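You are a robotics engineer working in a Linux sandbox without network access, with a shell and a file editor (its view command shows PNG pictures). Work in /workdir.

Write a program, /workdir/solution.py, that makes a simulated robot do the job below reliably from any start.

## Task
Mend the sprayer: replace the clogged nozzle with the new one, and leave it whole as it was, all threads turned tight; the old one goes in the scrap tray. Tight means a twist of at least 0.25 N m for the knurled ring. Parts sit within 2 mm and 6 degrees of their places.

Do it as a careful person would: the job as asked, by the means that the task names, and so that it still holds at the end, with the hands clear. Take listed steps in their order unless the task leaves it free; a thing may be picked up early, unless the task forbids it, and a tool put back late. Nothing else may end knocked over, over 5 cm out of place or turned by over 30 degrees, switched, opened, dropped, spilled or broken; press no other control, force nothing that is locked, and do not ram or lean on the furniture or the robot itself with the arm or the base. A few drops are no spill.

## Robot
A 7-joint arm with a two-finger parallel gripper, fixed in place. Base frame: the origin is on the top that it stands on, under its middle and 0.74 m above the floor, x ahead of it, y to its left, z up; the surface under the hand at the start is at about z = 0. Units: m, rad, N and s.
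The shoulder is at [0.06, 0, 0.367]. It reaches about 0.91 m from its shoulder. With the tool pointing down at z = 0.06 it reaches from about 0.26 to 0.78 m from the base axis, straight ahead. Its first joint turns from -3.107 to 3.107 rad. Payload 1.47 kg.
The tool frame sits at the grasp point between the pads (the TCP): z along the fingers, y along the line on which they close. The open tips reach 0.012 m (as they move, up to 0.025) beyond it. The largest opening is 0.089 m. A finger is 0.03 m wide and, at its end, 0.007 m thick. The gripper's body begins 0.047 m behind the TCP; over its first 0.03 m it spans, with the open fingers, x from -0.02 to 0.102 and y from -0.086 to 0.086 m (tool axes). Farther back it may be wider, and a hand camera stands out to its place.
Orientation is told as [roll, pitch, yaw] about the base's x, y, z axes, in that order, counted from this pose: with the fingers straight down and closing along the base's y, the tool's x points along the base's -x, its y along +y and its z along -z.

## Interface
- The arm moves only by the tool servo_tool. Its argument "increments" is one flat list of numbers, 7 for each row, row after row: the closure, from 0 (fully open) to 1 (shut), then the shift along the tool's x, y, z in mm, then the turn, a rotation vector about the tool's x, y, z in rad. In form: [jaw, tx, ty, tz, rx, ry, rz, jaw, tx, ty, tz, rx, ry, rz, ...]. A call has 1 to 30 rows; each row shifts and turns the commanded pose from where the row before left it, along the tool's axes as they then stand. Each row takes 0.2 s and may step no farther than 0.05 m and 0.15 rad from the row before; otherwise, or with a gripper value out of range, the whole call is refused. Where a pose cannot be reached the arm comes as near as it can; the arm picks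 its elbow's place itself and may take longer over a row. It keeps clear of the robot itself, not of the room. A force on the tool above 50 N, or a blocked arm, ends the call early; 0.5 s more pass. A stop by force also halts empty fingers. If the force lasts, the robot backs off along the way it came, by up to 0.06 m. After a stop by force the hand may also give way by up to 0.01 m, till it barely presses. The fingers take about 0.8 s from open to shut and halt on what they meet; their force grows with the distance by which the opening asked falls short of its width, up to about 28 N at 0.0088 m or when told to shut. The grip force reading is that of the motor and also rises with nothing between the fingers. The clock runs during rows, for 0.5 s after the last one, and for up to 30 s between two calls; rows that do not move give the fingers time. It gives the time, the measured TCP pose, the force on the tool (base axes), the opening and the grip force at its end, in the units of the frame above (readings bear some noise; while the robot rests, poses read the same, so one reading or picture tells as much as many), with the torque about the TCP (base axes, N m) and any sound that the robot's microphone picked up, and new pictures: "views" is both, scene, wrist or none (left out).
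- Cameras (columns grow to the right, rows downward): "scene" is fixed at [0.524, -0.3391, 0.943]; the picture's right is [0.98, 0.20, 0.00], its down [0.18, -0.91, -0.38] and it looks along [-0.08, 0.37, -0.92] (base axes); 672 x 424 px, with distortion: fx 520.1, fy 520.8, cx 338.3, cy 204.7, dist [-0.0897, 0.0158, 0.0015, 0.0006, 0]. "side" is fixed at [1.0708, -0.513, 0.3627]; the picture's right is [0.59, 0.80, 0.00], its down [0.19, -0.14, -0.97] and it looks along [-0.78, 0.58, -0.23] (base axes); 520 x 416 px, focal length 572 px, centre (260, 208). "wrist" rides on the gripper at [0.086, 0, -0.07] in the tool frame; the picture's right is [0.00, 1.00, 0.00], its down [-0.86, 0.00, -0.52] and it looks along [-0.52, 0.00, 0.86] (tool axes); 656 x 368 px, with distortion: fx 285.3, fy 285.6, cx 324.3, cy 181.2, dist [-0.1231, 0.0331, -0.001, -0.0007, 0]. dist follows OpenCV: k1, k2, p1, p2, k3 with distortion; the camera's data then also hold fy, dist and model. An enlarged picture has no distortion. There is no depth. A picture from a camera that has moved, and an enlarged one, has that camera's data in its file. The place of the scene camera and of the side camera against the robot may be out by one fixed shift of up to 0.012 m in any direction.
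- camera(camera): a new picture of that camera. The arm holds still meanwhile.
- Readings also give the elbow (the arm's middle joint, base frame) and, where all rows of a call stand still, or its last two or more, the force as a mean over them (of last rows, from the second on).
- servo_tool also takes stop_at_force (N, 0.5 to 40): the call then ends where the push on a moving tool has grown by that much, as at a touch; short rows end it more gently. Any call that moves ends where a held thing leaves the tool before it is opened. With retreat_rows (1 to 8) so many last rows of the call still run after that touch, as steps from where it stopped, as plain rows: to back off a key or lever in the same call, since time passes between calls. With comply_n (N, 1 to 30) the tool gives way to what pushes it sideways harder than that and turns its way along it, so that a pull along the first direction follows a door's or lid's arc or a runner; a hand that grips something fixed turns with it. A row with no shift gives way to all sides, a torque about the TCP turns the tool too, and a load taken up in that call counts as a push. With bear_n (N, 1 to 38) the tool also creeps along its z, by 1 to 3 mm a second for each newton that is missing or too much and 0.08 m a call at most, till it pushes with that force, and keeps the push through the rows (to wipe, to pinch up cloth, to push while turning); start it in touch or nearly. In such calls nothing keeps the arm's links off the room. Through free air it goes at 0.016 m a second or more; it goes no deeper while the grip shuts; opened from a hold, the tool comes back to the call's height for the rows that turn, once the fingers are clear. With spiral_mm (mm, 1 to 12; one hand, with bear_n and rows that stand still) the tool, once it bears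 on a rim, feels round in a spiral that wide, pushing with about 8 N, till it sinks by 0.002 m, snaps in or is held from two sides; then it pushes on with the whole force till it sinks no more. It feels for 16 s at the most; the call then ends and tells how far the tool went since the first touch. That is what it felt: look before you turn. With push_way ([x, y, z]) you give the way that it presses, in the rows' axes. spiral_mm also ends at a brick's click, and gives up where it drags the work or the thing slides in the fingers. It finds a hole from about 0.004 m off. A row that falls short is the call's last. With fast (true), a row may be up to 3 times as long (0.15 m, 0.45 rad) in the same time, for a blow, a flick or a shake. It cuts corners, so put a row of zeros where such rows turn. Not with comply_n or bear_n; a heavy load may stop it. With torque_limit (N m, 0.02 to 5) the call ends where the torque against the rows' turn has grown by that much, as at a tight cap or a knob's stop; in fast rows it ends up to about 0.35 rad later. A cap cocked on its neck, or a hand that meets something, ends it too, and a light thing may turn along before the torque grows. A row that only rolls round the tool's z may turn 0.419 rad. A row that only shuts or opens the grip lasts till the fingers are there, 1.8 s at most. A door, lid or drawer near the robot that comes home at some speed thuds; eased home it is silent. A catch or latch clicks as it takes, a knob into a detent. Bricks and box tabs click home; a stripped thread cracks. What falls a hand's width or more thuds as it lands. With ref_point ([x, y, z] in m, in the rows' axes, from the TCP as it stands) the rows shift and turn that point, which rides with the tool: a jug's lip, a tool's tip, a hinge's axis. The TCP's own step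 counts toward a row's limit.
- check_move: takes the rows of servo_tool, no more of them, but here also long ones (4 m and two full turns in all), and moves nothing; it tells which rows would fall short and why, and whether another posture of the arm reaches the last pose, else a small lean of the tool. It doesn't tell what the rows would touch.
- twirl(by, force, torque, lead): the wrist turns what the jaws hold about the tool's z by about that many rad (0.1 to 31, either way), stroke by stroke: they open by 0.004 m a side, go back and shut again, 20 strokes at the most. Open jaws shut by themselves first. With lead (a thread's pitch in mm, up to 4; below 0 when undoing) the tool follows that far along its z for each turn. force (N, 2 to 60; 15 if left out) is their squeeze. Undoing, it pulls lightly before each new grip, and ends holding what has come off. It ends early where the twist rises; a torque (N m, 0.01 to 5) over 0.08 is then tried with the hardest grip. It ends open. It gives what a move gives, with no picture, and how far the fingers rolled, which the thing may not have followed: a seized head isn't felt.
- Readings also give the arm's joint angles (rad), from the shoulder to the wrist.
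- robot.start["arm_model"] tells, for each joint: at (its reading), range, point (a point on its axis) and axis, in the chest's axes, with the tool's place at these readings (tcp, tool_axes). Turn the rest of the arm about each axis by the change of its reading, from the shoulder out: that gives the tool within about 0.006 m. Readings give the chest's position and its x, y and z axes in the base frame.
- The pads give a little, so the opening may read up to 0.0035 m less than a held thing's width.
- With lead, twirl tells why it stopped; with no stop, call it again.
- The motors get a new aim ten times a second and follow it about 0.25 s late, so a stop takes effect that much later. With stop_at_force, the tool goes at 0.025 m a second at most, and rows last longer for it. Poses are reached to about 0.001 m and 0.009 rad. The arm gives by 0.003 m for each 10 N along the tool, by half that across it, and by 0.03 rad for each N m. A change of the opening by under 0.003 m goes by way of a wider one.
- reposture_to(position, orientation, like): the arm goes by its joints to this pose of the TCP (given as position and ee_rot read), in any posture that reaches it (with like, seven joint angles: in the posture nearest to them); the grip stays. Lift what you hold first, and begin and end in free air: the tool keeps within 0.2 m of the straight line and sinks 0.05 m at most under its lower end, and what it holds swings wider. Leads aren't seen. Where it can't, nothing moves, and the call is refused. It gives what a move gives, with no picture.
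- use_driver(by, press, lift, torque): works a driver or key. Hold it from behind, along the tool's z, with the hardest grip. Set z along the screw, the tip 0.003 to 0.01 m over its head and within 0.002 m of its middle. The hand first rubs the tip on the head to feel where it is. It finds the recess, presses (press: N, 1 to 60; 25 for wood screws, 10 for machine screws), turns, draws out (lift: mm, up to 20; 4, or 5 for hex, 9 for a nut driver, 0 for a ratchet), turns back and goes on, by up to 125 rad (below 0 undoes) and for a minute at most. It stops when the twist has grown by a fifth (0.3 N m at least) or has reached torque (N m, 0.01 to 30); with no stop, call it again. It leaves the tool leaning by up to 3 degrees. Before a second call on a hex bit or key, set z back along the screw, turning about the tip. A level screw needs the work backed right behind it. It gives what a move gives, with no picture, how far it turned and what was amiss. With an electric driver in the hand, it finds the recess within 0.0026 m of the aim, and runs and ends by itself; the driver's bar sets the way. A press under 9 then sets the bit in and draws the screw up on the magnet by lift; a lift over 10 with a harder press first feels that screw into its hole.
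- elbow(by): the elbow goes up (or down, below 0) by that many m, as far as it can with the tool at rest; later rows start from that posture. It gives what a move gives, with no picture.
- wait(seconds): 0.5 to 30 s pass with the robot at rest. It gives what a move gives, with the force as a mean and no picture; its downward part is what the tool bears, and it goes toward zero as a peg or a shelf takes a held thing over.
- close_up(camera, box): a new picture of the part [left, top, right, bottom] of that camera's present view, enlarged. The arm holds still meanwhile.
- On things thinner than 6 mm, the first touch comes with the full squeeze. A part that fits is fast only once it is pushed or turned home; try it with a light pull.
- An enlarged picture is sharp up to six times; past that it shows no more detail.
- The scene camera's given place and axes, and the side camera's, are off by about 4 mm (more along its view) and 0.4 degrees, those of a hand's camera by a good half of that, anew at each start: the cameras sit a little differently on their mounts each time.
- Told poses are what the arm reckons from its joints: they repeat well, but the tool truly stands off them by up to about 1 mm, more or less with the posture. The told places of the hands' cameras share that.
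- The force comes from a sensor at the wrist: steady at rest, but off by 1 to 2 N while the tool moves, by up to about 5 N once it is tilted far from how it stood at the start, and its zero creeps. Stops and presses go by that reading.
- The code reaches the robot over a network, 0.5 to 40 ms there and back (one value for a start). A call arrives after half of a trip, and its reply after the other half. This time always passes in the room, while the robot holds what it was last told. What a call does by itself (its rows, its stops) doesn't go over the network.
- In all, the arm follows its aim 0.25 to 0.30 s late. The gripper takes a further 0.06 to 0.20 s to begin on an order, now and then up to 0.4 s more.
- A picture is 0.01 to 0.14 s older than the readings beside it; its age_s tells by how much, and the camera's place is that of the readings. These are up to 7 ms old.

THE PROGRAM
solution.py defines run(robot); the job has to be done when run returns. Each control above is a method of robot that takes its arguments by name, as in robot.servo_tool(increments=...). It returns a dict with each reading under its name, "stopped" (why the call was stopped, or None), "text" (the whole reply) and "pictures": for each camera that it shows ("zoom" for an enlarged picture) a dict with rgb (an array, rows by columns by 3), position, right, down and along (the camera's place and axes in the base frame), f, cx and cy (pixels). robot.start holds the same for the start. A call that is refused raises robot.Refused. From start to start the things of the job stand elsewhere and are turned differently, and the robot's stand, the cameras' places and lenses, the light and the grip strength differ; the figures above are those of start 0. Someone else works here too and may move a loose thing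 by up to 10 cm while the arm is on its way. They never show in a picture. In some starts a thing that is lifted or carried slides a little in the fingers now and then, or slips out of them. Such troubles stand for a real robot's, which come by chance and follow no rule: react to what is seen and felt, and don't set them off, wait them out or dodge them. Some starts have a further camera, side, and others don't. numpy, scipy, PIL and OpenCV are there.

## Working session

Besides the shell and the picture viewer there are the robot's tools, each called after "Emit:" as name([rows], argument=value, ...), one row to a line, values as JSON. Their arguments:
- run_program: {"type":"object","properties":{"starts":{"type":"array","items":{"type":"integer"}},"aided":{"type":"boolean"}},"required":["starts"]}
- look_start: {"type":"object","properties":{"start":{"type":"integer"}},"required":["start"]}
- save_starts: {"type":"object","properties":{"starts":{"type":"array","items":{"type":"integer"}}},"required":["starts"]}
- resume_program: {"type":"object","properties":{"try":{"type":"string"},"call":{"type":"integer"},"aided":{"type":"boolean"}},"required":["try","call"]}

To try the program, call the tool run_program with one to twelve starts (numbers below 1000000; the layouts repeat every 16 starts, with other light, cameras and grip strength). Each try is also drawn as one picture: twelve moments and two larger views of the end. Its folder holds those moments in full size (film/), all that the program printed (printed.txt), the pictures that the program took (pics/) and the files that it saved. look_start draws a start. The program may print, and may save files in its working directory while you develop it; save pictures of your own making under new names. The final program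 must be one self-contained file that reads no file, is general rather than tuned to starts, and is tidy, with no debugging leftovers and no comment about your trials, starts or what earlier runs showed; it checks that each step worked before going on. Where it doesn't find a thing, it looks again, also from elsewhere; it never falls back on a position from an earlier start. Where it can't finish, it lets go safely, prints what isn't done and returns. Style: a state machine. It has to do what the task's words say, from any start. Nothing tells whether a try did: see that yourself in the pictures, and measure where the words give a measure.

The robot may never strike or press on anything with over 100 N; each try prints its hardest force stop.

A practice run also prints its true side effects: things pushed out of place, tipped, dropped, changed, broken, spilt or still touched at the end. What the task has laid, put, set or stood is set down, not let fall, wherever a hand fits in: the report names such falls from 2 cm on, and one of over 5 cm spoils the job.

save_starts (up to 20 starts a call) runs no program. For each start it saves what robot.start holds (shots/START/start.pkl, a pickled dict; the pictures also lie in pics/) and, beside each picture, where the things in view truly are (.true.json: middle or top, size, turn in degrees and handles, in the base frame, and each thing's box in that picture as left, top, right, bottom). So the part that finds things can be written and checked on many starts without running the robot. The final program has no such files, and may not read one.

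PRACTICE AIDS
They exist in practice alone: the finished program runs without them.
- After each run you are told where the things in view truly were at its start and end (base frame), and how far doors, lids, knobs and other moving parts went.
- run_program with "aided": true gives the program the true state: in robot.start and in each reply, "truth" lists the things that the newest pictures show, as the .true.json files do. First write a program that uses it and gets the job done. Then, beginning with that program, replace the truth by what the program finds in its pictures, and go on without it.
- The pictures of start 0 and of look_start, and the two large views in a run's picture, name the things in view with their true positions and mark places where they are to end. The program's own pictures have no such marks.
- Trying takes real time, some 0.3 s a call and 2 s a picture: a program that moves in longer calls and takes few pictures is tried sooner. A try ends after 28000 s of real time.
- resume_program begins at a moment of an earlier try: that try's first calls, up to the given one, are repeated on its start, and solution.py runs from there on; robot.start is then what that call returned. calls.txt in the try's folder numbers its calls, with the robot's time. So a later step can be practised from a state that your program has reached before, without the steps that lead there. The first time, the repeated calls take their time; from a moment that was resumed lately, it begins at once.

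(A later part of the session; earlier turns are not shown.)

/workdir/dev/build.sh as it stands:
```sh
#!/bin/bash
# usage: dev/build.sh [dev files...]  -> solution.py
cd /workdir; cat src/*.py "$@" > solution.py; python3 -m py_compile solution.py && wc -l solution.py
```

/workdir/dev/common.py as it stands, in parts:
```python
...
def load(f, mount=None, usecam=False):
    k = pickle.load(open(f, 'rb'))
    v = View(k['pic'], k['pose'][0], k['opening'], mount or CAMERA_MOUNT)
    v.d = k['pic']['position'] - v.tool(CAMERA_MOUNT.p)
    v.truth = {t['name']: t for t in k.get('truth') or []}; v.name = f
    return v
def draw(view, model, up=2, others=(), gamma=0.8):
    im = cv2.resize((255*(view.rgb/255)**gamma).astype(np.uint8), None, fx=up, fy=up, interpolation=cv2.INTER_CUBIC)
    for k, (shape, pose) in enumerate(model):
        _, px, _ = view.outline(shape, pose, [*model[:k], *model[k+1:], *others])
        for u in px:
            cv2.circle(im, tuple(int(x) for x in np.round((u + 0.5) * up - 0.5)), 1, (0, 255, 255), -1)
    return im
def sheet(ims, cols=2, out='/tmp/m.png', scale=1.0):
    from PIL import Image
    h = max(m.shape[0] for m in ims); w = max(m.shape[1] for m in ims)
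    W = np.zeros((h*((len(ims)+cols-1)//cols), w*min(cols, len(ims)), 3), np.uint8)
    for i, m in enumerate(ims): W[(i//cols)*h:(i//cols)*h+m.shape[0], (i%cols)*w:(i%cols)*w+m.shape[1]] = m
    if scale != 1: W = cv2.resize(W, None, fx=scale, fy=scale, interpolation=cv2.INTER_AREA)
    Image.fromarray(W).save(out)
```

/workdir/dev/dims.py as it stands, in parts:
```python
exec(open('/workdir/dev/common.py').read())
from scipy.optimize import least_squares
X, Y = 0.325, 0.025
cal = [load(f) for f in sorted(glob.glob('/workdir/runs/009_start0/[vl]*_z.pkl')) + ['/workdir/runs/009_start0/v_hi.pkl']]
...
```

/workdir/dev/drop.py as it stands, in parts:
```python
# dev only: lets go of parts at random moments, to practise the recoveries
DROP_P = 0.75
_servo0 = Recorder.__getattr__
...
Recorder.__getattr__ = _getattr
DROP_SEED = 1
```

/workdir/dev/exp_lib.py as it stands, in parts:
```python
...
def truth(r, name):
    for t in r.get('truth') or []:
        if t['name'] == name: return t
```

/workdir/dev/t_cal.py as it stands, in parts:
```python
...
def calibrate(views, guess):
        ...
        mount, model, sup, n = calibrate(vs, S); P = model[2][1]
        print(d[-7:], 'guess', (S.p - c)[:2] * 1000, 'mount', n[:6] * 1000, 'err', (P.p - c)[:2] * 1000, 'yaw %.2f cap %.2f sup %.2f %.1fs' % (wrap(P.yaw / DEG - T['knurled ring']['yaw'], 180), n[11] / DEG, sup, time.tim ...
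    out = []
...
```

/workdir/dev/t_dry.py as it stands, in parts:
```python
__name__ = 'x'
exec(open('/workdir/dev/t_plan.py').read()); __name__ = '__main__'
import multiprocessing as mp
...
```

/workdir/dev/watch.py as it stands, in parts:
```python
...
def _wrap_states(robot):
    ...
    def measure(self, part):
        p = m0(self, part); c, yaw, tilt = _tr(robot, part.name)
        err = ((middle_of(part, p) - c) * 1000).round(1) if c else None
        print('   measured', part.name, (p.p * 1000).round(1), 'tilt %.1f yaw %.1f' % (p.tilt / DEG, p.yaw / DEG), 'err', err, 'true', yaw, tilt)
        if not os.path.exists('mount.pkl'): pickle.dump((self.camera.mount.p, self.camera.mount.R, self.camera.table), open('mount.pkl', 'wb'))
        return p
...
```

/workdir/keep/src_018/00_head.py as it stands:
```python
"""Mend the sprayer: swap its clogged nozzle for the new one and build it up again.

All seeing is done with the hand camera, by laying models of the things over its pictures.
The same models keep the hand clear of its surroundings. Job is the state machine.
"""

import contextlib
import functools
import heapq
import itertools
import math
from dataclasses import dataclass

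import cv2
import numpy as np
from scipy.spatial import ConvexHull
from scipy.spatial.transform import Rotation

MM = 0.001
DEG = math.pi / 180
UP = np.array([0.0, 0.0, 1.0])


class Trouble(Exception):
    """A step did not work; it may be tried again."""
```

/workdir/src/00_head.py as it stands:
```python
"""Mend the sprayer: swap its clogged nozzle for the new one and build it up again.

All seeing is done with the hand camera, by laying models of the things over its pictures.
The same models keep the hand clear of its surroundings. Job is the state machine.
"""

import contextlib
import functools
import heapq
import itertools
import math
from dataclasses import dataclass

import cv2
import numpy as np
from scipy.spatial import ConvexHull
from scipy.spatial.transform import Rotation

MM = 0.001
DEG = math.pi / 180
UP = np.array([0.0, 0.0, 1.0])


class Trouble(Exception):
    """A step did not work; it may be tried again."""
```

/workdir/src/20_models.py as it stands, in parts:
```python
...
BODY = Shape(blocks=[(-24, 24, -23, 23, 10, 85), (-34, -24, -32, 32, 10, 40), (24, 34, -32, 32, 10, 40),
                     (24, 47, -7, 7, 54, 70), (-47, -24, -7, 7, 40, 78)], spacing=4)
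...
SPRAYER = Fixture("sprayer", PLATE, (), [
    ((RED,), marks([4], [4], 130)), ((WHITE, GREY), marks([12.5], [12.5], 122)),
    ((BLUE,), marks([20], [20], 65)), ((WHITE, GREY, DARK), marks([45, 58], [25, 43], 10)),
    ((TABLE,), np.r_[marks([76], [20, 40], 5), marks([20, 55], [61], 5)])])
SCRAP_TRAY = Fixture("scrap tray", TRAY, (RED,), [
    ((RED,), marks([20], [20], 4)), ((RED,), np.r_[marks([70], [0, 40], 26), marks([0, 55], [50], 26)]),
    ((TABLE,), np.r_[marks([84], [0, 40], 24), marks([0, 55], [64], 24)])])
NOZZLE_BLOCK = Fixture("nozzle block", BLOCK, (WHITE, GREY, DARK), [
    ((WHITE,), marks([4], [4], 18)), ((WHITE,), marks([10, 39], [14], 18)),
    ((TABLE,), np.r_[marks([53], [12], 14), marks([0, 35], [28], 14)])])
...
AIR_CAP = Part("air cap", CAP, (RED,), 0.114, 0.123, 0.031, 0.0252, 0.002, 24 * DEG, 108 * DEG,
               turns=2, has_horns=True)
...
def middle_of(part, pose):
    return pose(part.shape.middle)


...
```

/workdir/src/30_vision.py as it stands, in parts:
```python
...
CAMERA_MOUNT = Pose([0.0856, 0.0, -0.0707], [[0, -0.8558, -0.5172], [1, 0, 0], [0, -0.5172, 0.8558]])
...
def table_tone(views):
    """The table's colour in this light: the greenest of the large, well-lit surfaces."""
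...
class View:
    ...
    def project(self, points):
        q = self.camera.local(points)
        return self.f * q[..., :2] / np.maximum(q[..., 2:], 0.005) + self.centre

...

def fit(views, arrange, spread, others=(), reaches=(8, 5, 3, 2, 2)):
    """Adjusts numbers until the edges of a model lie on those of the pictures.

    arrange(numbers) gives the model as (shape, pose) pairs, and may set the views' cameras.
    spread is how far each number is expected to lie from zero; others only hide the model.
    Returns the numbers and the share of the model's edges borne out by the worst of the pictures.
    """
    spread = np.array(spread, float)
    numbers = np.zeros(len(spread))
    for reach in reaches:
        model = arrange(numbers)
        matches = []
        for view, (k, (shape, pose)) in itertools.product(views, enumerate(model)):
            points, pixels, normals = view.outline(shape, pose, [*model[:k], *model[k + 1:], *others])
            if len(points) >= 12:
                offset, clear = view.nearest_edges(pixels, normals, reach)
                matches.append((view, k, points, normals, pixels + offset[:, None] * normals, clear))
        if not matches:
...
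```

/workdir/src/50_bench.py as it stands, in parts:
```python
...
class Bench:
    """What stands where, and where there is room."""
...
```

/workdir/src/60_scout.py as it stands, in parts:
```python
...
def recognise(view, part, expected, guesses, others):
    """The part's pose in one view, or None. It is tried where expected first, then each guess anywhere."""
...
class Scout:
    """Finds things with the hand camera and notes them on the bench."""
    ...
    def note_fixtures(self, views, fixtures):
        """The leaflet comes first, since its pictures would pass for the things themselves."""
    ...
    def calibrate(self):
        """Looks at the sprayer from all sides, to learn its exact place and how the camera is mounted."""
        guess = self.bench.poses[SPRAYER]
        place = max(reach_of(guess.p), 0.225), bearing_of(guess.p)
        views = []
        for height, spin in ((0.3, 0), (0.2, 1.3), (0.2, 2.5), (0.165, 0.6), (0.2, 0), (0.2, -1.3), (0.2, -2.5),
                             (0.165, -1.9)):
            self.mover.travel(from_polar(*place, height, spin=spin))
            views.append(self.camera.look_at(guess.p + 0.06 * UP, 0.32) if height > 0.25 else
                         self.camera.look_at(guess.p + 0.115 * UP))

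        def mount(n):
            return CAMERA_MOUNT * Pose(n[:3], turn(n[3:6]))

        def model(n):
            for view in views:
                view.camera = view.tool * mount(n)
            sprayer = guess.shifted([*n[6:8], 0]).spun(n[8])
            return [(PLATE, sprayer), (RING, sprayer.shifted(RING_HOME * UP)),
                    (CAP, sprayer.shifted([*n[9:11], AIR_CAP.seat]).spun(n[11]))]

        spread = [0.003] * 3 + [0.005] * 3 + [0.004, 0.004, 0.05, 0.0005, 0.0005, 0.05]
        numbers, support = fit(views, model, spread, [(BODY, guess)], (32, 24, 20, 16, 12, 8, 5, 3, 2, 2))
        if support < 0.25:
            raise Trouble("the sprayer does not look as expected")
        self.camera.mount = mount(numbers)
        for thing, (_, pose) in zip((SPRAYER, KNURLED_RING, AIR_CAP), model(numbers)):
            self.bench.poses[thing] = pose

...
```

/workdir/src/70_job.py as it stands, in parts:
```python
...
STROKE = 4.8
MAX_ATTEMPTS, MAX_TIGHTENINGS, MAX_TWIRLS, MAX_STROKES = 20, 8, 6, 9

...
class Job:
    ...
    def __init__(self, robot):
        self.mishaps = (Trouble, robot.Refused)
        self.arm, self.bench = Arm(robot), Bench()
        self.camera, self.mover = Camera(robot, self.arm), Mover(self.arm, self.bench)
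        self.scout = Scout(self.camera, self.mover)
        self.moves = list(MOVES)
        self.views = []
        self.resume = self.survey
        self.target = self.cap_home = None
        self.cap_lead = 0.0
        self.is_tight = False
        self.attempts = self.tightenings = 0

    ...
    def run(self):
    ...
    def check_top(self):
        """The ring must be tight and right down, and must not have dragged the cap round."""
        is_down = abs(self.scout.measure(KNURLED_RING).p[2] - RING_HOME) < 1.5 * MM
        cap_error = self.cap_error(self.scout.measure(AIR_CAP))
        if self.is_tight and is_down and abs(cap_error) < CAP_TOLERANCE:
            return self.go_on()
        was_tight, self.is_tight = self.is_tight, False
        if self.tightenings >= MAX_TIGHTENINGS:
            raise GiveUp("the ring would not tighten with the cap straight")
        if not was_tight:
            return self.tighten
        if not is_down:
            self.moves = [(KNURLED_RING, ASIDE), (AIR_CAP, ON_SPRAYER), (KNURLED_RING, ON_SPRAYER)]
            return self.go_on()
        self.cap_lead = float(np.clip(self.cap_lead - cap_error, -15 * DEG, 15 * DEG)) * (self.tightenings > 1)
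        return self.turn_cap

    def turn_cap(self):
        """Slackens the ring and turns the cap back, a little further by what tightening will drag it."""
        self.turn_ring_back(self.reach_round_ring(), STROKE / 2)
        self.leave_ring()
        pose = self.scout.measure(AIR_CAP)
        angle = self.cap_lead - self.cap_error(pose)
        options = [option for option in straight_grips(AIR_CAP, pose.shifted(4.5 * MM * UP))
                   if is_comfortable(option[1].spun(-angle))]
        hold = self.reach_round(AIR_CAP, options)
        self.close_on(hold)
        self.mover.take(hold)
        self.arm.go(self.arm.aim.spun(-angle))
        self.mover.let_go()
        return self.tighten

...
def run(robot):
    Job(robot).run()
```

```bash
cd /workdir; cat > /tmp/t3.py <<'E'
import pickle,glob,sys,os
for d in sorted(glob.glob('/workdir/runs/0[123]*')):
    out=[];last=None
    for f in sorted(glob.glob(d+'/v*.pkl'))[-34:]:
        try: k=pickle.load(open(f,'rb'))
        except Exception: continue
        if not k.get('tag') or k['tag'].split()[0] not in ('tighten','check_top','turn_cap'): continue
        t={x['name']:x for x in k['truth'] or []}
        c=t.get('air cap',{}); r=t.get('knurled ring',{})
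        tag=k['tag'].split()[0]
        if tag!=last:
            out.append(' | %s %d/%d'%(tag[:5],c.get('yaw',999),r.get('yaw',999))); last=tag
    if out and '031' not in d:
        tw=[l for l in open(d+'/log.txt') if 'twirl' in l and "'by': 31" in l]
        print(os.path.basename(d),''.join(out), [l.split('] ')[-1][:6] for l in tw])
E
python3 /tmp/t3.py
```

```text
013_start0  | tight -1/-11 | check -1/153 ['T0.01 ', 'T0.01 ']
014_start10  | tight 0/-2 | check 0/158 ['T-0.01', 'T-0.01']
014_start15  | tight 0/-34 | check 0/126 ['T0.0 o', 'T0.0 o']
014_start2  | tight 0/-11 | check 0/147 ['T0.01 ', 'T0.01 ']
014_start4  | tight 1/3 | check 1/164 ['T0.01 ', 'T0.01 ']
014_start8  | tight 135/-102 | check 135/55 ['T0.01 ', 'T0.02 ']
018_start1  | tight 0/94 | check 0/-108 ['T0.0 o', 'T-0.01']
018_start11  | tight 0/-48 | check 0/111 ['T-0.01', 'T-0.02']
018_start13  | tight 0/-67 | check 0/93 ['T0.0 o', 'T0.0 o']
018_start3  | tight 0/160 | check 0/-36 ['T0.01 ', 'T0.01 ']
018_start5  | tight 0/94 | check 0/-106 ['T0.02 ', 'T0.01 ']
018_start9  | tight 0/-93 | check 0/66 ['T0.0 o', 'T0.01 ']
019_start12  | tight -1/-60 | check -1/98 ['T0.0 o', 'T0.0 o']
019_start14  | check -10/68 | turn_ -10/68 | tight -4/74 | check -4/73 | turn_ -4/73 | tight 4/150 | check 4/72 | turn_ 4/72 | tight 1/149 | check 1/72 ['T0.0 o', 'T0.0 o', 'T0.0 o', 'T0.0 o', 'T0.0 o']
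019_start16  | tight 0/-69 | check -1/92 ['T-0.01', 'T-0.01']
019_start20  | tight 0/-94 | check 0/66 ['T0.0 o', 'T-0.01']
019_start26  | tight 0/47 | check 0/-154 ['T0.01 ', 'T0.0 o']
019_start6  | tight 1/79 | check 1/-123 ['T0.01 ', 'T0.01 ']
019_start7  | tight 0/109 | check 0/-91 ['T0.01 ', 'T0.02 ']
019_start8  | tight -45/-116 | check -45/44 ['T0.03 ', 'T0.03 ']
024_start32  | tight 3/53 | check 3/-149 ['T-0.02', 'T-0.01']
024_start34  | tight -1/-81 | check -1/85 ['T-0.03', 'T-0.03']
024_start35  | tight 1/-85 | check 1/75 | tight 1/75 | check 1/73 ['T-0.01', 'T-0.02', 'T0.0 o']
024_start38  | tight -1/-4 | check -1/158 ['T-0.01', 'T-0.02']
024_start39  | tight 179/-90 | check 179/71 ['T0.0 o', 'T0.0 o']
024_start44  | tight 0/121 | check 0/-77 ['T0.01 ', 'T0.01 ']
027_start33  | tight 1/94 | check 0/-108 ['18.85 ', '3.194 ']
027_start35  | tight -180/-4 | check -180/155 ['19.548', '2.531 ']
027_start41  | tight 180/98 | check 180/-105 ['18.326', '4.014 ']
027_start43  | tight -1/121 | check -1/-83 ['20.071', '2.147 ']
027_start45  | tight -4/151 | check -4/-47 | turn_ -4/-47 | tight 1/29 | check 1/-53 ['19.199', '2.321 ', '4.939 ']
027_start47  | tight 180/93 | check 179/-109 ['20.246', '1.937 ']
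030_start48  | tight 1/-126 | check 1/33 ['18.85 ', '3.787 ']
030_start51  | tight 0/-110 | check -1/50 ['17.104', '5.323 ']
```

```bash
cd /workdir; python3 - <<'E'
f='src/70_job.py'; s=open(f).read()
s=s.replace('''        self.cap_lead = float(np.clip(self.cap_lead - cap_error, -15 * DEG, 15 * DEG)) * (self.tightenings > 1)
''','''        self.cap_drags.append(cap_error - self.cap_lead)
        self.cap_lead = -float(np.median(self.cap_drags[1:] or [0]))
''')
s=s.replace('''        self.cap_lead = 0.0
''','''        self.cap_lead, self.cap_drags = 0.0, []
''')
s=s.replace("MAX_STROKES = 20, 8, 6, 9","MAX_STROKES = 20, 12, 6, 9")
s=s.replace("a little further by what tightening will drag it.","further by what tightening it anew tends to drag it.")
open(f,'w').write(s)
E
awk 'length>120{print FILENAME": "FNR": "length}' src/*.py
sed -i 's/^DROP_SEED = 1/DROP_SEED = 2/; s/^DROP_P = 0.75/DROP_P = 0.6/' dev/drop.py; dev/build.sh dev/rec.py dev/drop.py dev/watch.py
```

```text
1729 solution.py
```

Emit:
run_program(starts=[54,55,57,58,60,61,62,63], aided=true)

```text
start 54: the program ran to its end; ended at 823 s after 473 calls; force stops 0; side effects: none; picture: runs/032_start54/film.png
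truly, at the start (base frame, m): new nozzle middle [0.407, 0.001, 0.021], turned 89.0 degrees; air cap middle [0.325, 0.075, 0.127], turned 0.0 degrees; knurled ring middle [0.325, 0.075, 0.106], turned 0.0 degrees; scrap tray top [0.605, 0.035, 0.004], turned 0.0 degrees; leaflet middle [0.427, 0.315, 0.133], turned -3.0 degrees; nozzle block middle [0.47, 0.13, 0.009], turned 0.0 degrees
truly, at the end (base frame, m): new nozzle middle [0.325, 0.075, 0.107], turned 7.0 degrees; air cap middle [0.325, 0.075, 0.127], turned -1.0 degrees; knurled ring middle [0.325, 0.075, 0.106], turned -114.0 degrees; clogged nozzle middle [0.605, 0.036, 0.025], turned 112.0 degrees; scrap tray top [0.605, 0.035, 0.004], turned 0.0 degrees; scrap tray middle [0.605, 0.035, 0.014], turned 0.0 degrees; nozzle block middle [0.47, 0.13, 0.009], turned 0.0 degrees; leaflet middle [0.427, 0.315, 0.133], turned -3.0 degrees
! #24 untwist j3 0.4 -> 0.0
! #79 DROP lift knurled ring at [0.3253, 0.0749, 0.1594]
! #151 DROP carry air cap at [0.44, -0.1001, 0.0911]
! #236 DROP carry new nozzle at [0.3473, 0.0596, 0.1922]
! #265 untwist j3 1.0 -> 0.1
! #349 DROP fit baffle ring at [0.3249, 0.0741, 0.1876]
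! #376 DROP carry air cap at [0.4078, -0.0411, 0.2046]
! end: moves left 0 tight True tightenings 1 pics 92

start 55: the program ran to its end; ended at 715 s after 409 calls; force stops 0; side effects: none; picture: runs/032_start55/film.png
truly, at the start (base frame, m): new nozzle middle [0.453, 0.048, 0.021], turned 133.0 degrees; air cap middle [0.325, 0.125, 0.127], turned 0.0 degrees; knurled ring middle [0.325, 0.125, 0.106], turned 0.0 degrees; scrap tray top [0.605, 0.085, 0.004], turned 0.0 degrees; leaflet middle [0.387, 0.441, 0.133], turned -7.0 degrees; nozzle block middle [0.47, 0.18, 0.009], turned 0.0 degrees
truly, at the end (base frame, m): new nozzle middle [0.325, 0.125, 0.107], turned 140.0 degrees; air cap middle [0.325, 0.125, 0.127], turned -180.0 degrees; knurled ring middle [0.325, 0.125, 0.106], turned 39.0 degrees; clogged nozzle middle [0.605, 0.086, 0.014], turned 146.0 degrees; scrap tray top [0.605, 0.085, 0.004], turned 0.0 degrees; scrap tray middle [0.605, 0.085, 0.014], turned 0.0 degrees; nozzle block middle [0.47, 0.18, 0.009], turned 0.0 degrees; leaflet middle [0.387, 0.441, 0.133], turned -7.0 degrees
! #26 untwist j3 0.5 -> 0.1
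! #95 untwist j3 -0.4 -> 0.0
! #112 DROP carry air cap at [0.3407, -0.0194, 0.09]
! #139 DROP carry baffle ring at [0.4202, -0.04, 0.1899]
! #165 DROP carry clogged nozzle at [0.5281, 0.112, 0.2]
! #220 DROP lift new nozzle at [0.4531, 0.0489, 0.085]
! #261 untwist j3 -0.6 -> 0.0
! #275 DROP carry baffle ring at [0.3976, -0.0104, 0.19]
! #316 untwist j3 -0.4 -> -0.0
! #330 untwist j3 0.5 -> 0.0
! #364 DROP fit knurled ring at [0.3254, 0.1246, 0.1867]
! #387 untwist j3 0.4 -> 0.0
! end: moves left 0 tight True tightenings 1 pics 79

start 57: the program ran to its end; ended at 3612 s after 2145 calls; force stops 0; side effects: gun ring on the floor; picture: runs/032_start57/film.png
truly, at the start (base frame, m): new nozzle middle [0.457, -0.011, 0.021], turned -164.0 degrees; air cap middle [0.375, 0.025, 0.127], turned 0.0 degrees; knurled ring middle [0.375, 0.025, 0.106], turned 0.0 degrees; scrap tray top [0.655, -0.015, 0.004], turned 0.0 degrees; leaflet middle [0.392, 0.312, 0.133], turned 1.0 degrees
truly, at the end (base frame, m): new nozzle middle [0.457, -0.011, 0.021], turned -164.0 degrees; baffle ring middle [0.375, 0.025, 0.109], turned 18.0 degrees; air cap middle [0.375, 0.025, 0.127], turned 18.0 degrees; knurled ring middle [1.692, -3.349, -0.717], turned 97.0 degrees; scrap tray top [0.655, -0.015, 0.004], turned 0.0 degrees; leaflet middle [0.393, 0.312, 0.133], turned 1.0 degrees
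twist j3 0.4 -> 0.2
! #1699 look knurled ring: Trouble('the knurled ring is not to be found')
! #1758 untwist j3 0.4 -> 0.2
! #1771 untwist j3 0.3 -> 0.0
! #1781 untwist j3 -0.4 -> -0.0
! #1819 look knurled ring: Trouble('the knurled ring is not to be found')
! #1857 untwist j3 -0.4 -> -0.4
! #1890 untwist j3 0.3 -> 0.0
! #1899 untwist j3 -0.5 -> -0.0
! #1934 look knurled ring: Trouble('the knurled ring is not to be found')
! #1942 untwist j3 -0.5 -> -0.0
! #1993 untwist j3 0.4 -> 0.2
! #2006 untwist j3 0.3 -> 0.0
! #2016 untwist j3 -0.4 -> 0.0
! #2051 look knurled ring: Trouble('the knurled ring is not to be found')
! #2059 untwist j3 -0.5 -> -0.0
! #2110 untwist j3 0.4 -> 0.2
! #2129 untwist j3 0.3 -> 0.0
! #2137 look knurled ring: Trouble('the hand cannot get there')
! #2137 recover knurled ring: GiveUp('this step keeps failing')
! end: moves left 8 tight False tightenings 0 pics 623

start 58: the program ran to its end; ended at 901 s after 538 calls; force stops 0; side effects: none; picture: runs/032_start58/film.png
truly, at the start (base frame, m): new nozzle middle [0.445, -0.082, 0.021], turned 11.0 degrees; air cap middle [0.325, 0.025, 0.127], turned 0.0 degrees; knurled ring middle [0.325, 0.025, 0.106], turned 0.0 degrees; scrap tray top [0.605, -0.015, 0.004], turned 0.0 degrees; nozzle block middle [0.47, 0.08, 0.009], turned 0.0 degrees; scrap tray middle [0.605, -0.015, 0.014], turned 0.0 degrees; leaflet middle [0.284, 0.27, 0.133], turned -8.0 degrees
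truly, at the end (base frame, m): new nozzle middle [0.325, 0.025, 0.107], turned 26.0 degrees; air cap middle [0.325, 0.024, 0.127], turned 0.0 degrees; knurled ring middle [0.325, 0.025, 0.106], turned 40.0 degrees; clogged nozzle middle [0.608, -0.015, 0.025], turned -31.0 degrees; scrap tray top [0.605, -0.015, 0.004], turned 0.0 degrees; scrap tray middle [0.605, -0.015, 0.014], turned 0.0 degrees; nozzle block middle [0.47, 0.08, 0.009], turned 0.0 degrees
! #16 untwist j3 -0.5 -> -0.0
! #29 untwist j3 0.5 -> 0.1
! #84 untwist j3 -0.5 -> -0.0
! #115 DROP carry air cap at [0.4199, -0.1797, 0.2053]
! #127 untwist j3 0.4 -> -0.0
! #144 DROP carry baffle ring at [0.4602, 0.0002, 0.1904]
! #232 DROP carry baffle ring at [0.3474, 0.0186, 0.1897]
! #254 untwist j3 -0.4 -> -0.4
! #278 lift baffle ring: Trouble('the baffle ring is caught')
! #286 grip baffle ring: Trouble('the hand cannot get there')
! #296 grip baffle ring: Trouble('the hand cannot get there')
! #303 grip baffle ring: Trouble('the hand cannot get there')
! #327 untwist j3 -0.5 -> -0.0
! #380 untwist j3 0.3 -> 0.0
! #387 untwist j3 -0.4 -> -0.0
! #443 DROP lift air cap at [0.4195, -0.1803, 0.0549]
! #495 DROP fit knurled ring at [0.3244, 0.0241, 0.1871]
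! end: moves left 0 tight True tightenings 1 pics 120

start 60: the program ran to its end; ended at 842 s after 496 calls; force stops 0; side effects: none; picture: runs/032_start60/film.png
truly, at the start (base frame, m): new nozzle middle [0.541, 0.004, 0.021], turned 146.0 degrees; air cap middle [0.475, 0.125, 0.127], turned 0.0 degrees; knurled ring middle [0.475, 0.125, 0.106], turned 0.0 degrees; scrap tray top [0.755, 0.085, 0.004], turned 0.0 degrees; leaflet middle [0.42, 0.361, 0.133], turned 2.0 degrees; nozzle block middle [0.62, 0.18, 0.009], turned 0.0 degrees
truly, at the end (base frame, m): new nozzle middle [0.475, 0.125, 0.107], turned 166.0 degrees; air cap middle [0.475, 0.124, 0.127], turned 0.0 degrees; knurled ring middle [0.475, 0.125, 0.106], turned -27.0 degrees; clogged nozzle middle [0.75, 0.086, 0.014], turned -138.0 degrees; scrap tray top [0.757, 0.085, 0.004], turned 0.0 degrees; scrap tray middle [0.757, 0.085, 0.014], turned 0.0 degrees; nozzle block middle [0.62, 0.18, 0.009], turned 0.0 degrees; leaflet middle [0.42, 0.361, 0.133], turned 2.0 degrees
! #76 DROP lift knurled ring at [0.4749, 0.1243, 0.1639]
! #82 untwist j3 0.9 -> 0.0
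! #140 DROP carry air cap at [0.3198, 0.12, 0.2053]
! #194 DROP carry clogged nozzle at [0.6679, 0.0879, 0.2002]
! #249 DROP fit new nozzle at [0.475, 0.1243, 0.187]
! #362 DROP carry knurled ring at [0.4693, 0.073, 0.1907]
! #409 untwist j3 -1.2 -> -0.3
! end: moves left 0 tight True tightenings 1 pics 97

start 61: the program ran to its end; ended at 669 s after 387 calls; force stops 0; side effects: none; picture: runs/032_start61/film.png
truly, at the start (base frame, m): new nozzle middle [0.353, 0.094, 0.021], turned -109.0 degrees; air cap middle [0.375, -0.025, 0.127], turned 0.0 degrees; knurled ring middle [0.375, -0.025, 0.106], turned 0.0 degrees; scrap tray top [0.655, -0.065, 0.004], turned 0.0 degrees; nozzle block middle [0.52, 0.03, 0.009], turned 0.0 degrees
truly, at the end (base frame, m): new nozzle middle [0.375, -0.025, 0.107], turned -131.0 degrees; air cap middle [0.375, -0.026, 0.127], turned 1.0 degrees; knurled ring middle [0.375, -0.025, 0.106], turned 39.0 degrees; clogged nozzle middle [0.654, -0.067, 0.014], turned 96.0 degrees; scrap tray top [0.655, -0.067, 0.004], turned 1.0 degrees; scrap tray middle [0.655, -0.067, 0.014], turned 1.0 degrees; nozzle block middle [0.52, 0.032, 0.009], turned -1.0 degrees; leaflet middle [0.427, 0.253, 0.133], turned -6.0 degrees
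! #24 untwist j3 0.5 -> 0.0
! #109 untwist j3 -0.5 -> -0.0
! #167 DROP carry clogged nozzle at [0.4872, -0.0395, 0.1993]
! #230 DROP fit new nozzle at [0.3752, -0.0252, 0.1873]
! #255 DROP lift baffle ring at [0.4802, -0.1594, 0.0743]
! #291 untwist j3 -0.4 -> -0.0
! #338 untwist j3 0.5 -> 0.0
! end: moves left 0 tight True tightenings 1 pics 78

start 62: the program ran to its end; ended at 197 s after 119 calls; force stops 0; side effects: none; picture: runs/032_start62/film.png
truly, at the start (base frame, m): new nozzle middle [0.52, 0.063, 0.021], turned 175.0 degrees; air cap middle [0.375, 0.075, 0.127], turned 0.0 degrees; knurled ring middle [0.375, 0.075, 0.106], turned 0.0 degrees; scrap tray top [0.655, 0.035, 0.004], turned 0.0 degrees
truly, at the end (base frame, m): new nozzle middle [0.52, 0.063, 0.021], turned 175.0 degrees; air cap middle [0.375, 0.075, 0.127], turned 0.0 degrees; knurled ring middle [0.375, 0.075, 0.106], turned 0.0 degrees; clogged nozzle middle [0.375, 0.075, 0.107], turned 0.0 degrees; scrap tray top [0.655, 0.035, 0.004], turned 0.0 degrees; nozzle block middle [0.52, 0.13, 0.009], turned 0.0 degrees; leaflet middle [0.378, 0.365, 0.133], turned 10.0 degrees; scrap tray middle [0.655, 0.035, 0.014], turned 0.0 degrees
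! #27 calibrate knurled ring: Trouble('the sprayer does not look as expected')
! #55 calibrate knurled ring: Trouble('the sprayer does not look as expected')
! #83 calibrate knurled ring: Trouble('the sprayer does not look as expected')
! #102 untwist j3 -0.5 -> -0.1
! #113 untwist j3 0.4 -> 0.1
! #117 calibrate knurled ring: Trouble('the sprayer does not look as expected')
! #118 survey knurled ring: GiveUp('the things for the job were not all found')
! end: moves left 8 tight False tightenings 0 pics 52

start 63: the program ran to its end; ended at 630 s after 359 calls; force stops 0; side effects: none; picture: runs/032_start63/film.png
truly, at the start (base frame, m): new nozzle middle [0.436, -0.033, 0.021], turned 18.0 degrees; air cap middle [0.275, 0.075, 0.127], turned 0.0 degrees; knurled ring middle [0.275, 0.075, 0.106], turned 0.0 degrees; scrap tray top [0.555, 0.035, 0.004], turned 0.0 degrees; scrap tray middle [0.555, 0.035, 0.014], turned 0.0 degrees; nozzle block middle [0.42, 0.13, 0.009], turned 0.0 degrees
truly, at the end (base frame, m): new nozzle middle [0.275, 0.075, 0.107], turned 48.0 degrees; air cap middle [0.275, 0.075, 0.127], turned 0.0 degrees; knurled ring middle [0.275, 0.075, 0.106], turned 52.0 degrees; clogged nozzle middle [0.554, 0.036, 0.025], turned 152.0 degrees; scrap tray top [0.555, 0.035, 0.004], turned 0.0 degrees; scrap tray middle [0.555, 0.035, 0.014], turned 0.0 degrees; nozzle block middle [0.42, 0.13, 0.009], turned 0.0 degrees; leaflet middle [0.371, 0.333, 0.133], turned -13.0 degrees
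! #26 untwist j3 0.4 -> 0.1
! #82 DROP carry knurled ring at [0.3399, -0.0598, 0.2]
! #88 untwist j3 -0.6 -> -0.0
! #140 DROP carry baffle ring at [0.3505, 0.0603, 0.1896]
! #229 DROP carry baffle ring at [0.2747, 0.0749, 0.1904]
! #239 untwist j3 0.4 -> 0.0
! #257 DROP lift air cap at [0.2809, 0.1799, 0.0797]
! #324 untwist j3 0.4 -> 0.0
! end: moves left 0 tight True tightenings 1 pics 71
```

```bash
cd /workdir; grep "^!" runs/032_start57/log.txt | grep -v untwist | head -5 | cut -c1-120; cat > /tmp/t4.py <<'E'
exec(open('/workdir/dev/common.py').read())
vs=[load('/workdir/runs/032_start62/v%03d.pkl'%n) for n in range(13)]
sheet([draw(v,[],up=1,gamma=1) for v in [vs[i] for i in (1,2,3,5,6,7,8,9,10)]],3,scale=0.8)
E
python3 /tmp/t4.py
```

```text
! #78 DROP carry knurled ring at [0.3858, -0.0453, 0.2]
! #78 carry knurled ring: Trouble('the part slipped out of the fingers')
! #190 look knurled ring: Trouble('the knurled ring is not to be found')
! #300 look knurled ring: Trouble('the knurled ring is not to be found')
! #407 look knurled ring: Trouble('the knurled ring is not to be found')
```

View /tmp/m.png

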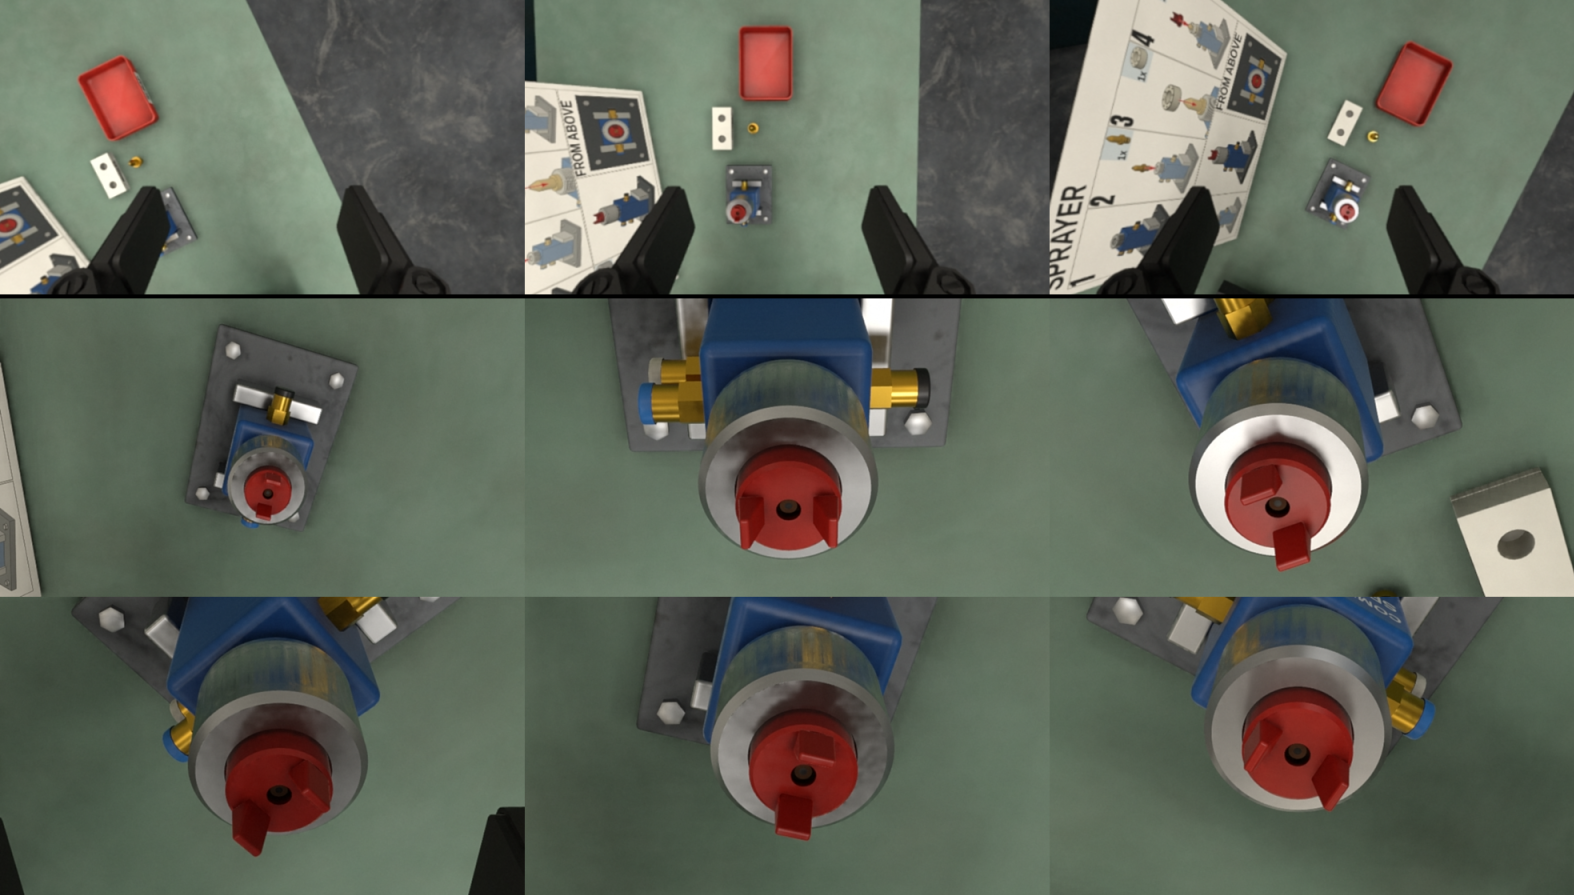

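```bash
cd /workdir; cat dev/t_cal.py | head -40; cat > dev/t_cal2.py <<'E'
exec(open('/workdir/dev/common.py').read())
class C: pass
def replay(run, first=0, cal=5, show=False):
    views=[load(run+'/v%03d.pkl'%k) for k in range(first,first+5)]
    cam=C(); cam.mount=CAMERA_MOUNT; cam.table=table_tone(views)
    b=Bench(); m=C(); m.arm=None; m.bench=b; m.travel=lambda h: None
    sc=Scout(cam,m); sc.note_fixtures(views,(SPRAYER,SCRAP_TRAY,NOZZLE_BLOCK))
    g=b.poses[SPRAYER]
    cv=[load(run+'/v%03d.pkl'%k) for k in range(cal,cal+8)]; it=iter(cv)
    cam.look_at=lambda *a: next(it)
    res={}
    f0=globals()['fit']
    def f(*a,**k):
        r=f0(*a,**k); res['n'],res['s']=r; res['model']=a[1](r[0]); return r
    globals()['fit']=f
    try: sc.calibrate()
    except Trouble as e: res['err']=e
    globals()['fit']=f0
    t=[v.truth['knurled ring'] for v in cv if 'knurled ring' in v.truth]
    tc=np.array(t[0]['centre'][:2]) if t else np.zeros(2)
    print(run[-11:],'guess off',(g.p[:2]-tc)*1000,'yaw %.1f'%(g.yaw/DEG),'-> off',(res['model'][0][1].p[:2]-tc)*1000,'yaw %.1f cap %.1f'%(res['model'][0][1].yaw/DEG,res['model'][2][1].yaw/DEG),'mount',res['n'][:3]*1000,res['n'][3:6]/DEG,'sup %.2f'%res['s'],res.get('err',''))
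    if show: sheet([draw(v,res['model'],up=1,others=[(BODY,g)]) for v in cv],3,scale=.8)
if __name__=='__main__':
    for r in sys.argv[1:]: replay(r,show=len(sys.argv)==2)
E
python3 dev/t_cal2.py runs/032_start62
```

```text
exec(open('/workdir/dev/common.py').read())
import time
ims = []
def calibrate(views, guess):
    def model(n):
        mount = CAMERA_MOUNT * Pose(n[:3], turn(n[3:6]))
        for view in views: view.camera = view.tool * mount
        sprayer = guess.shifted([*n[6:8], 0]).spun(n[8])
        return [(RING, sprayer.shifted(RING_HOME * UP)), (CAP, sprayer.shifted([*n[9:11], AIR_CAP.seat]).spun(n[11])), (PLATE, sprayer)]
    spread = [0.003] * 3 + [0.005] * 3 + [0.004, 0.004, 0.05, 0.0005, 0.0005, 0.05]
    n, support = fit(views, model, spread, [(BODY, guess)], (32, 24, 20, 16, 12, 8, 5, 3, 2, 2))
    return CAMERA_MOUNT * Pose(n[:3], turn(n[3:6])), model(n), support, n
for d in sys.argv[1:]:
    sv = [load(f'{d}/v{i:03d}.pkl') for i in range(5)]; T = pickle.load(open(d + '/truth.pkl', 'rb'))
    tb = table_tone(sv)
    for v in sv: v.name_colours(tb)
    L = locate(sv, LEAFLET_STAND)
    for v in sv: v.blank(LEAFLET, L)
    S = locate(sv, SPRAYER); t0 = time.time(); c = np.array(T['knurled ring']['centre'])
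    for sel in ((5, 6, 7, 8, 9, 10, 11, 12), (5, 7, 8, 9, 10, 11)):
        vs = [load(f'{d}/v{i:03d}.pkl') for i in sel]
        mount, model, sup, n = calibrate(vs, S); P = model[2][1]
        print(d[-7:], 'guess', (S.p - c)[:2] * 1000, 'mount', n[:6] * 1000, 'err', (P.p - c)[:2] * 1000, 'yaw %.2f cap %.2f sup %.2f %.1fs' % (wrap(P.yaw / DEG - T['knurled ring']['yaw'], 180), n[11] / DEG, sup, time.time() - t0))
    out = []
    for v in sv: v.camera = v.tool * mount; v.name_colours(tb)
    for fx in (LEAFLET_STAND, SCRAP_TRAY, NOZZLE_BLOCK):
        p = locate(sv, fx); t = T[fx.name]; c = np.array(t.get('centre', t.get('top')))
        if fx is LEAFLET_STAND:
            for v in sv: v.blank(fx.shape, p)
        out.append('%s %s %.1f' % (fx.name[:7], ((p(fx.shape.middle) - c)[:2] * 1000).round(1), wrap(p.yaw / DEG - t['yaw'], 180)))
    print('      ', *out)
032_start62 guess off [-4.17  6.65] yaw -0.2 -> off [-3.01  1.89] yaw -0.1 cap 0.4 mount [ 0.15  1.39 -2.69] [0.21 0.33 0.2 ] sup 0.06 the sprayer does not look as expected
```

View /tmp/m.png

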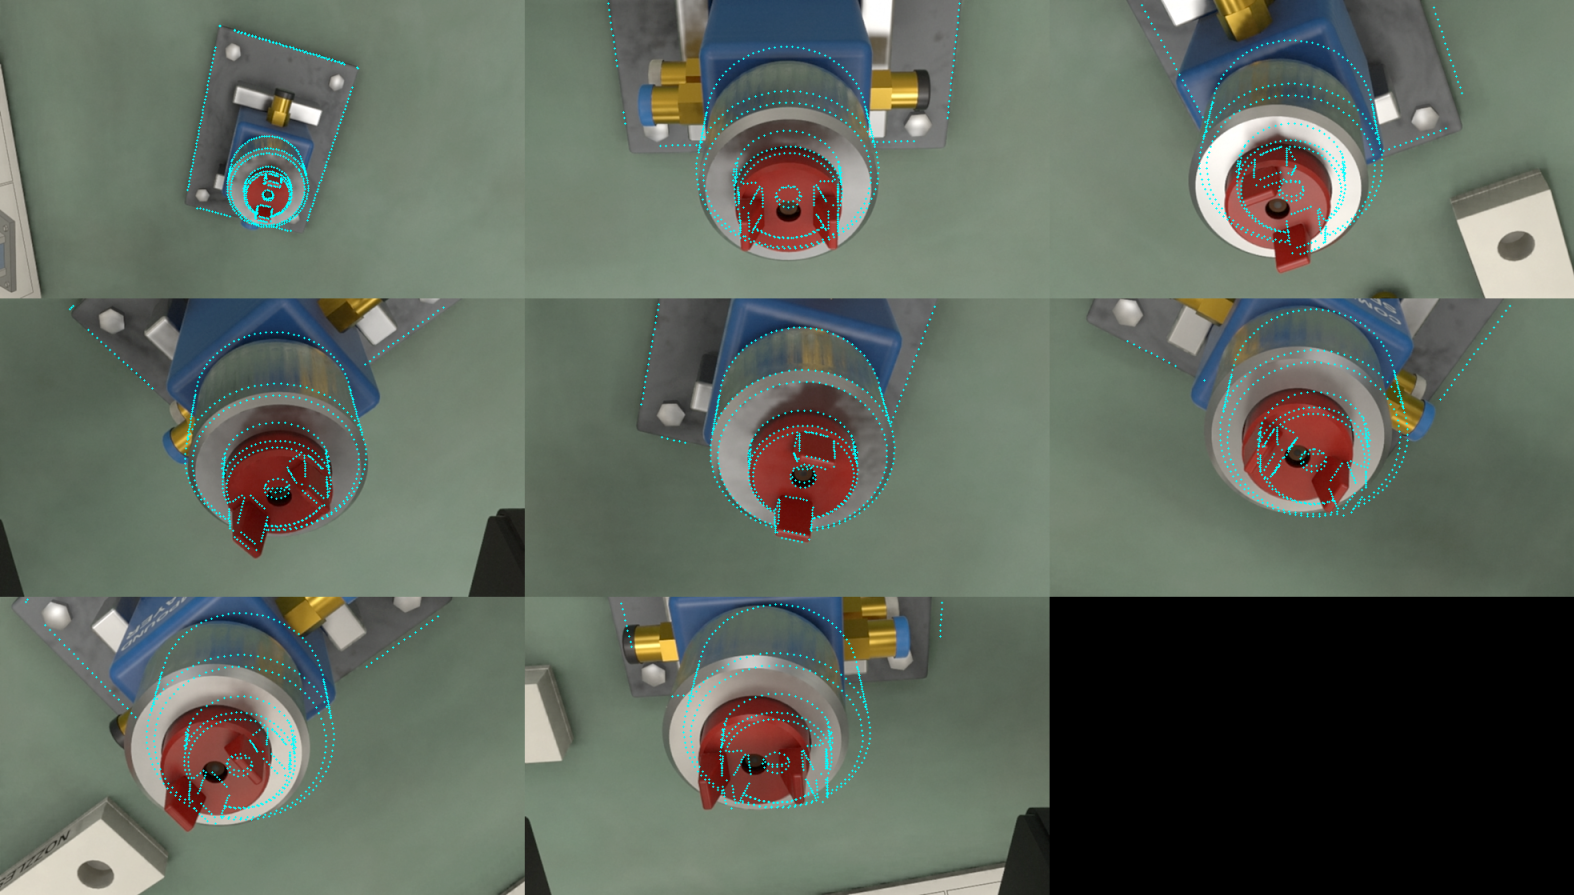

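```bash
cd /workdir; python3 - <<'E'
f='src/60_scout.py'; s=open(f).read()
old=s[s.index("        spread = [0.003] * 3 + [0.005] * 3"):s.index("        if support < 0.25:")]
new='''        spread = np.array([0.003] * 3 + [0.005] * 3 + [0.004, 0.004, 0.05, 0.0005, 0.0005, 0.05])
        *others, (_, cap) = model(0 * spread)
        caps = [(view, recognise(view, AIR_CAP, cap, [], others)) for view in views]
        spots = [(view, view.project(middle_of(AIR_CAP, pose))) for view, pose in caps if pose]

        def misses(n):
            middle = middle_of(AIR_CAP, model(n)[-1][1])
            return np.concatenate([n / spread, *(view.project(middle) - pixel for view, pixel in spots)])

        rough = least_squares(misses, 0 * spread, x_scale=spread, loss="soft_l1").x
        numbers, support = fit(views, model, spread, [(BODY, guess)], (12, 12, 8, 8, 5, 3, 2, 2), rough)
'''
s=s.replace(old,new)
open(f,'w').write(s)
f='src/30_vision.py'; s=open(f).read()
s=s.replace("def fit(views, arrange, spread, others=(), reaches=(8, 5, 3, 2, 2)):","def fit(views, arrange, spread, others, reaches, start=0.0):")
s=s.replace("    numbers = np.zeros(len(spread))\n    for reach in reaches:","    numbers = np.zeros(len(spread)) + start\n    for reach in reaches:")
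s=s.replace("""    spread is how far each number is expected to lie from zero; others only hide the model.
""","""    spread is how far each number is expected to lie from zero; others only hide the model.
    reaches tells for each round how many pixels away an edge is looked for.
""")
open(f,'w').write(s)
f='src/00_head.py'; s=open(f).read()
s=s.replace("from scipy.spatial import ConvexHull","from scipy.optimize import least_squares\nfrom scipy.spatial import ConvexHull")
open(f,'w').write(s)
f='dev/t_cal2.py'; s=open(f).read()
s=s.replace("r=f0(*a,**k); res['n'],res['s']=r; res['model']=a[1](r[0]); return r","r=f0(*a,**k); res['n'],res['s']=r; res['model']=a[1](r[0]); res['rough']=a[5] if len(a)>5 else None; return r")
s=s.replace("'sup %.2f'%res['s'],","'sup %.2f'%res['s'],'rough-fine %.1f'%(1000*abs(res['rough']-res['n'])[[0,1,2,6,7]].max()),")
open(f,'w').write(s)
E
python3 dev/t_cal2.py runs/032_start62; (python3 dev/t_cal2.py runs/018_* runs/019_* runs/024_* > /tmp/a.txt 2>&1 & python3 dev/t_cal2.py runs/027_* runs/03[012]_* > /tmp/b.txt 2>&1; wait); cat /tmp/a.txt /tmp/b.txt | sed 's/  */ /g; s/guess off//; s/mount//' | cut -c1-170
```

```text
Traceback (most recent call last):
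 File "/workdir/dev/t_cal2.py", line 24, in <module>
 for r in sys.argv[1:]: replay(r,show=len(sys.argv)==2)
 ~~~~~~^^^^^^^^^^^^^^^^^^^^^^^^^
 File "/workdir/dev/t_cal2.py", line 16, in replay
 try: sc.calibrate()
 ~~~~~~~~~~~~^^
 File "/workdir/src/60_scout.py", line 99, in calibrate
 caps = [(view, recognise(view, AIR_CAP, cap, [], others)) for view in views]
 ~~~~~~~~~^^^^^^^^^^^^^^^^^^^^^^^^^^^^^^^^
 File "/workdir/src/60_scout.py", line 38, in recognise
 found = [judged(expected)]
 ~~~~~~^^^^^^^^^^
 File "/workdir/src/60_scout.py", line 36, in judged
 return support * min(1, colour_share(view, part, pose) / 0.15), pose
 ~~~~~~~~~~~~^^^^^^^^^^^^^^^^^^
 File "/workdir/src/30_vision.py", line 236, in colour_share
 seen = view.colours[view.cover(part.shape, pose)]
 ~~~~~~~~~~~~^^^^^^^^^^^^^^^^^^^^^^^^^^^^^^
TypeError: 'NoneType' object is not subscriptable
Traceback (most recent call last):
 File "/workdir/dev/t_cal2.py", line 24, in <module>
 for r in sys.argv[1:]: replay(r,show=len(sys.argv)==2)
 ~~~~~~^^^^^^^^^^^^^^^^^^^^^^^^^
 File "/workdir/dev/t_cal2.py", line 16, in replay
 try: sc.calibrate()
 ~~~~~~~~~~~~^^
 File "/workdir/src/60_scout.py", line 99, in calibrate
 caps = [(view, recognise(view, AIR_CAP, cap, [], others)) for view in views]
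 ~~~~~~~~~^^^^^^^^^^^^^^^^^^^^^^^^^^^^^^^^
 File "/workdir/src/60_scout.py", line 38, in recognise
 found = [judged(expected)]
 ~~~~~~^^^^^^^^^^
 File "/workdir/src/60_scout.py", line 36, in judged
 return support * min(1, colour_share(view, part, pose) / 0.15), pose
 ~~~~~~~~~~~~^^^^^^^^^^^^^^^^^^
 File "/workdir/src/30_vision.py", line 236, in colour_share
 seen = view.colours[view.cover(part.shape, pose)]
 ~~~~~~~~~~~~^^^^^^^^^^^^^^^^^^^^^^^^^^^^^^
TypeError: 'NoneType' object is not subscriptableTraceback (most recent call last):
  File "/workdir/dev/t_cal2.py", line 24, in <module>
    for r in sys.argv[1:]: replay(r,show=len(sys.argv)==2)
                           ~~~~~~^^^^^^^^^^^^^^^^^^^^^^^^^
  File "/workdir/dev/t_cal2.py", line 16, in replay
    try: sc.calibrate()
         ~~~~~~~~~~~~^^
  File "/workdir/src/60_scout.py", line 99, in calibrate
    caps = [(view, recognise(view, AIR_CAP, cap, [], others)) for view in views]
                   ~~~~~~~~~^^^^^^^^^^^^^^^^^^^^^^^^^^^^^^^^
  File "/workdir/src/60_scout.py", line 38, in recognise
    found = [judged(expected)]
             ~~~~~~^^^^^^^^^^
  File "/workdir/src/60_scout.py", line 36, in judged
    return support * min(1, colour_share(view, part, pose) / 0.15), pose
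                            ~~~~~~~~~~~~^^^^^^^^^^^^^^^^^^
  File "/workdir/src/30_vision.py", line 236, in colour_share
    seen = view.colours[view.cover(part.shape, pose)]
           ~~~~~~~~~~~~^^^^^^^^^^^^^^^^^^^^^^^^^^^^^^
TypeError: 'NoneType' object is not subscriptable
```

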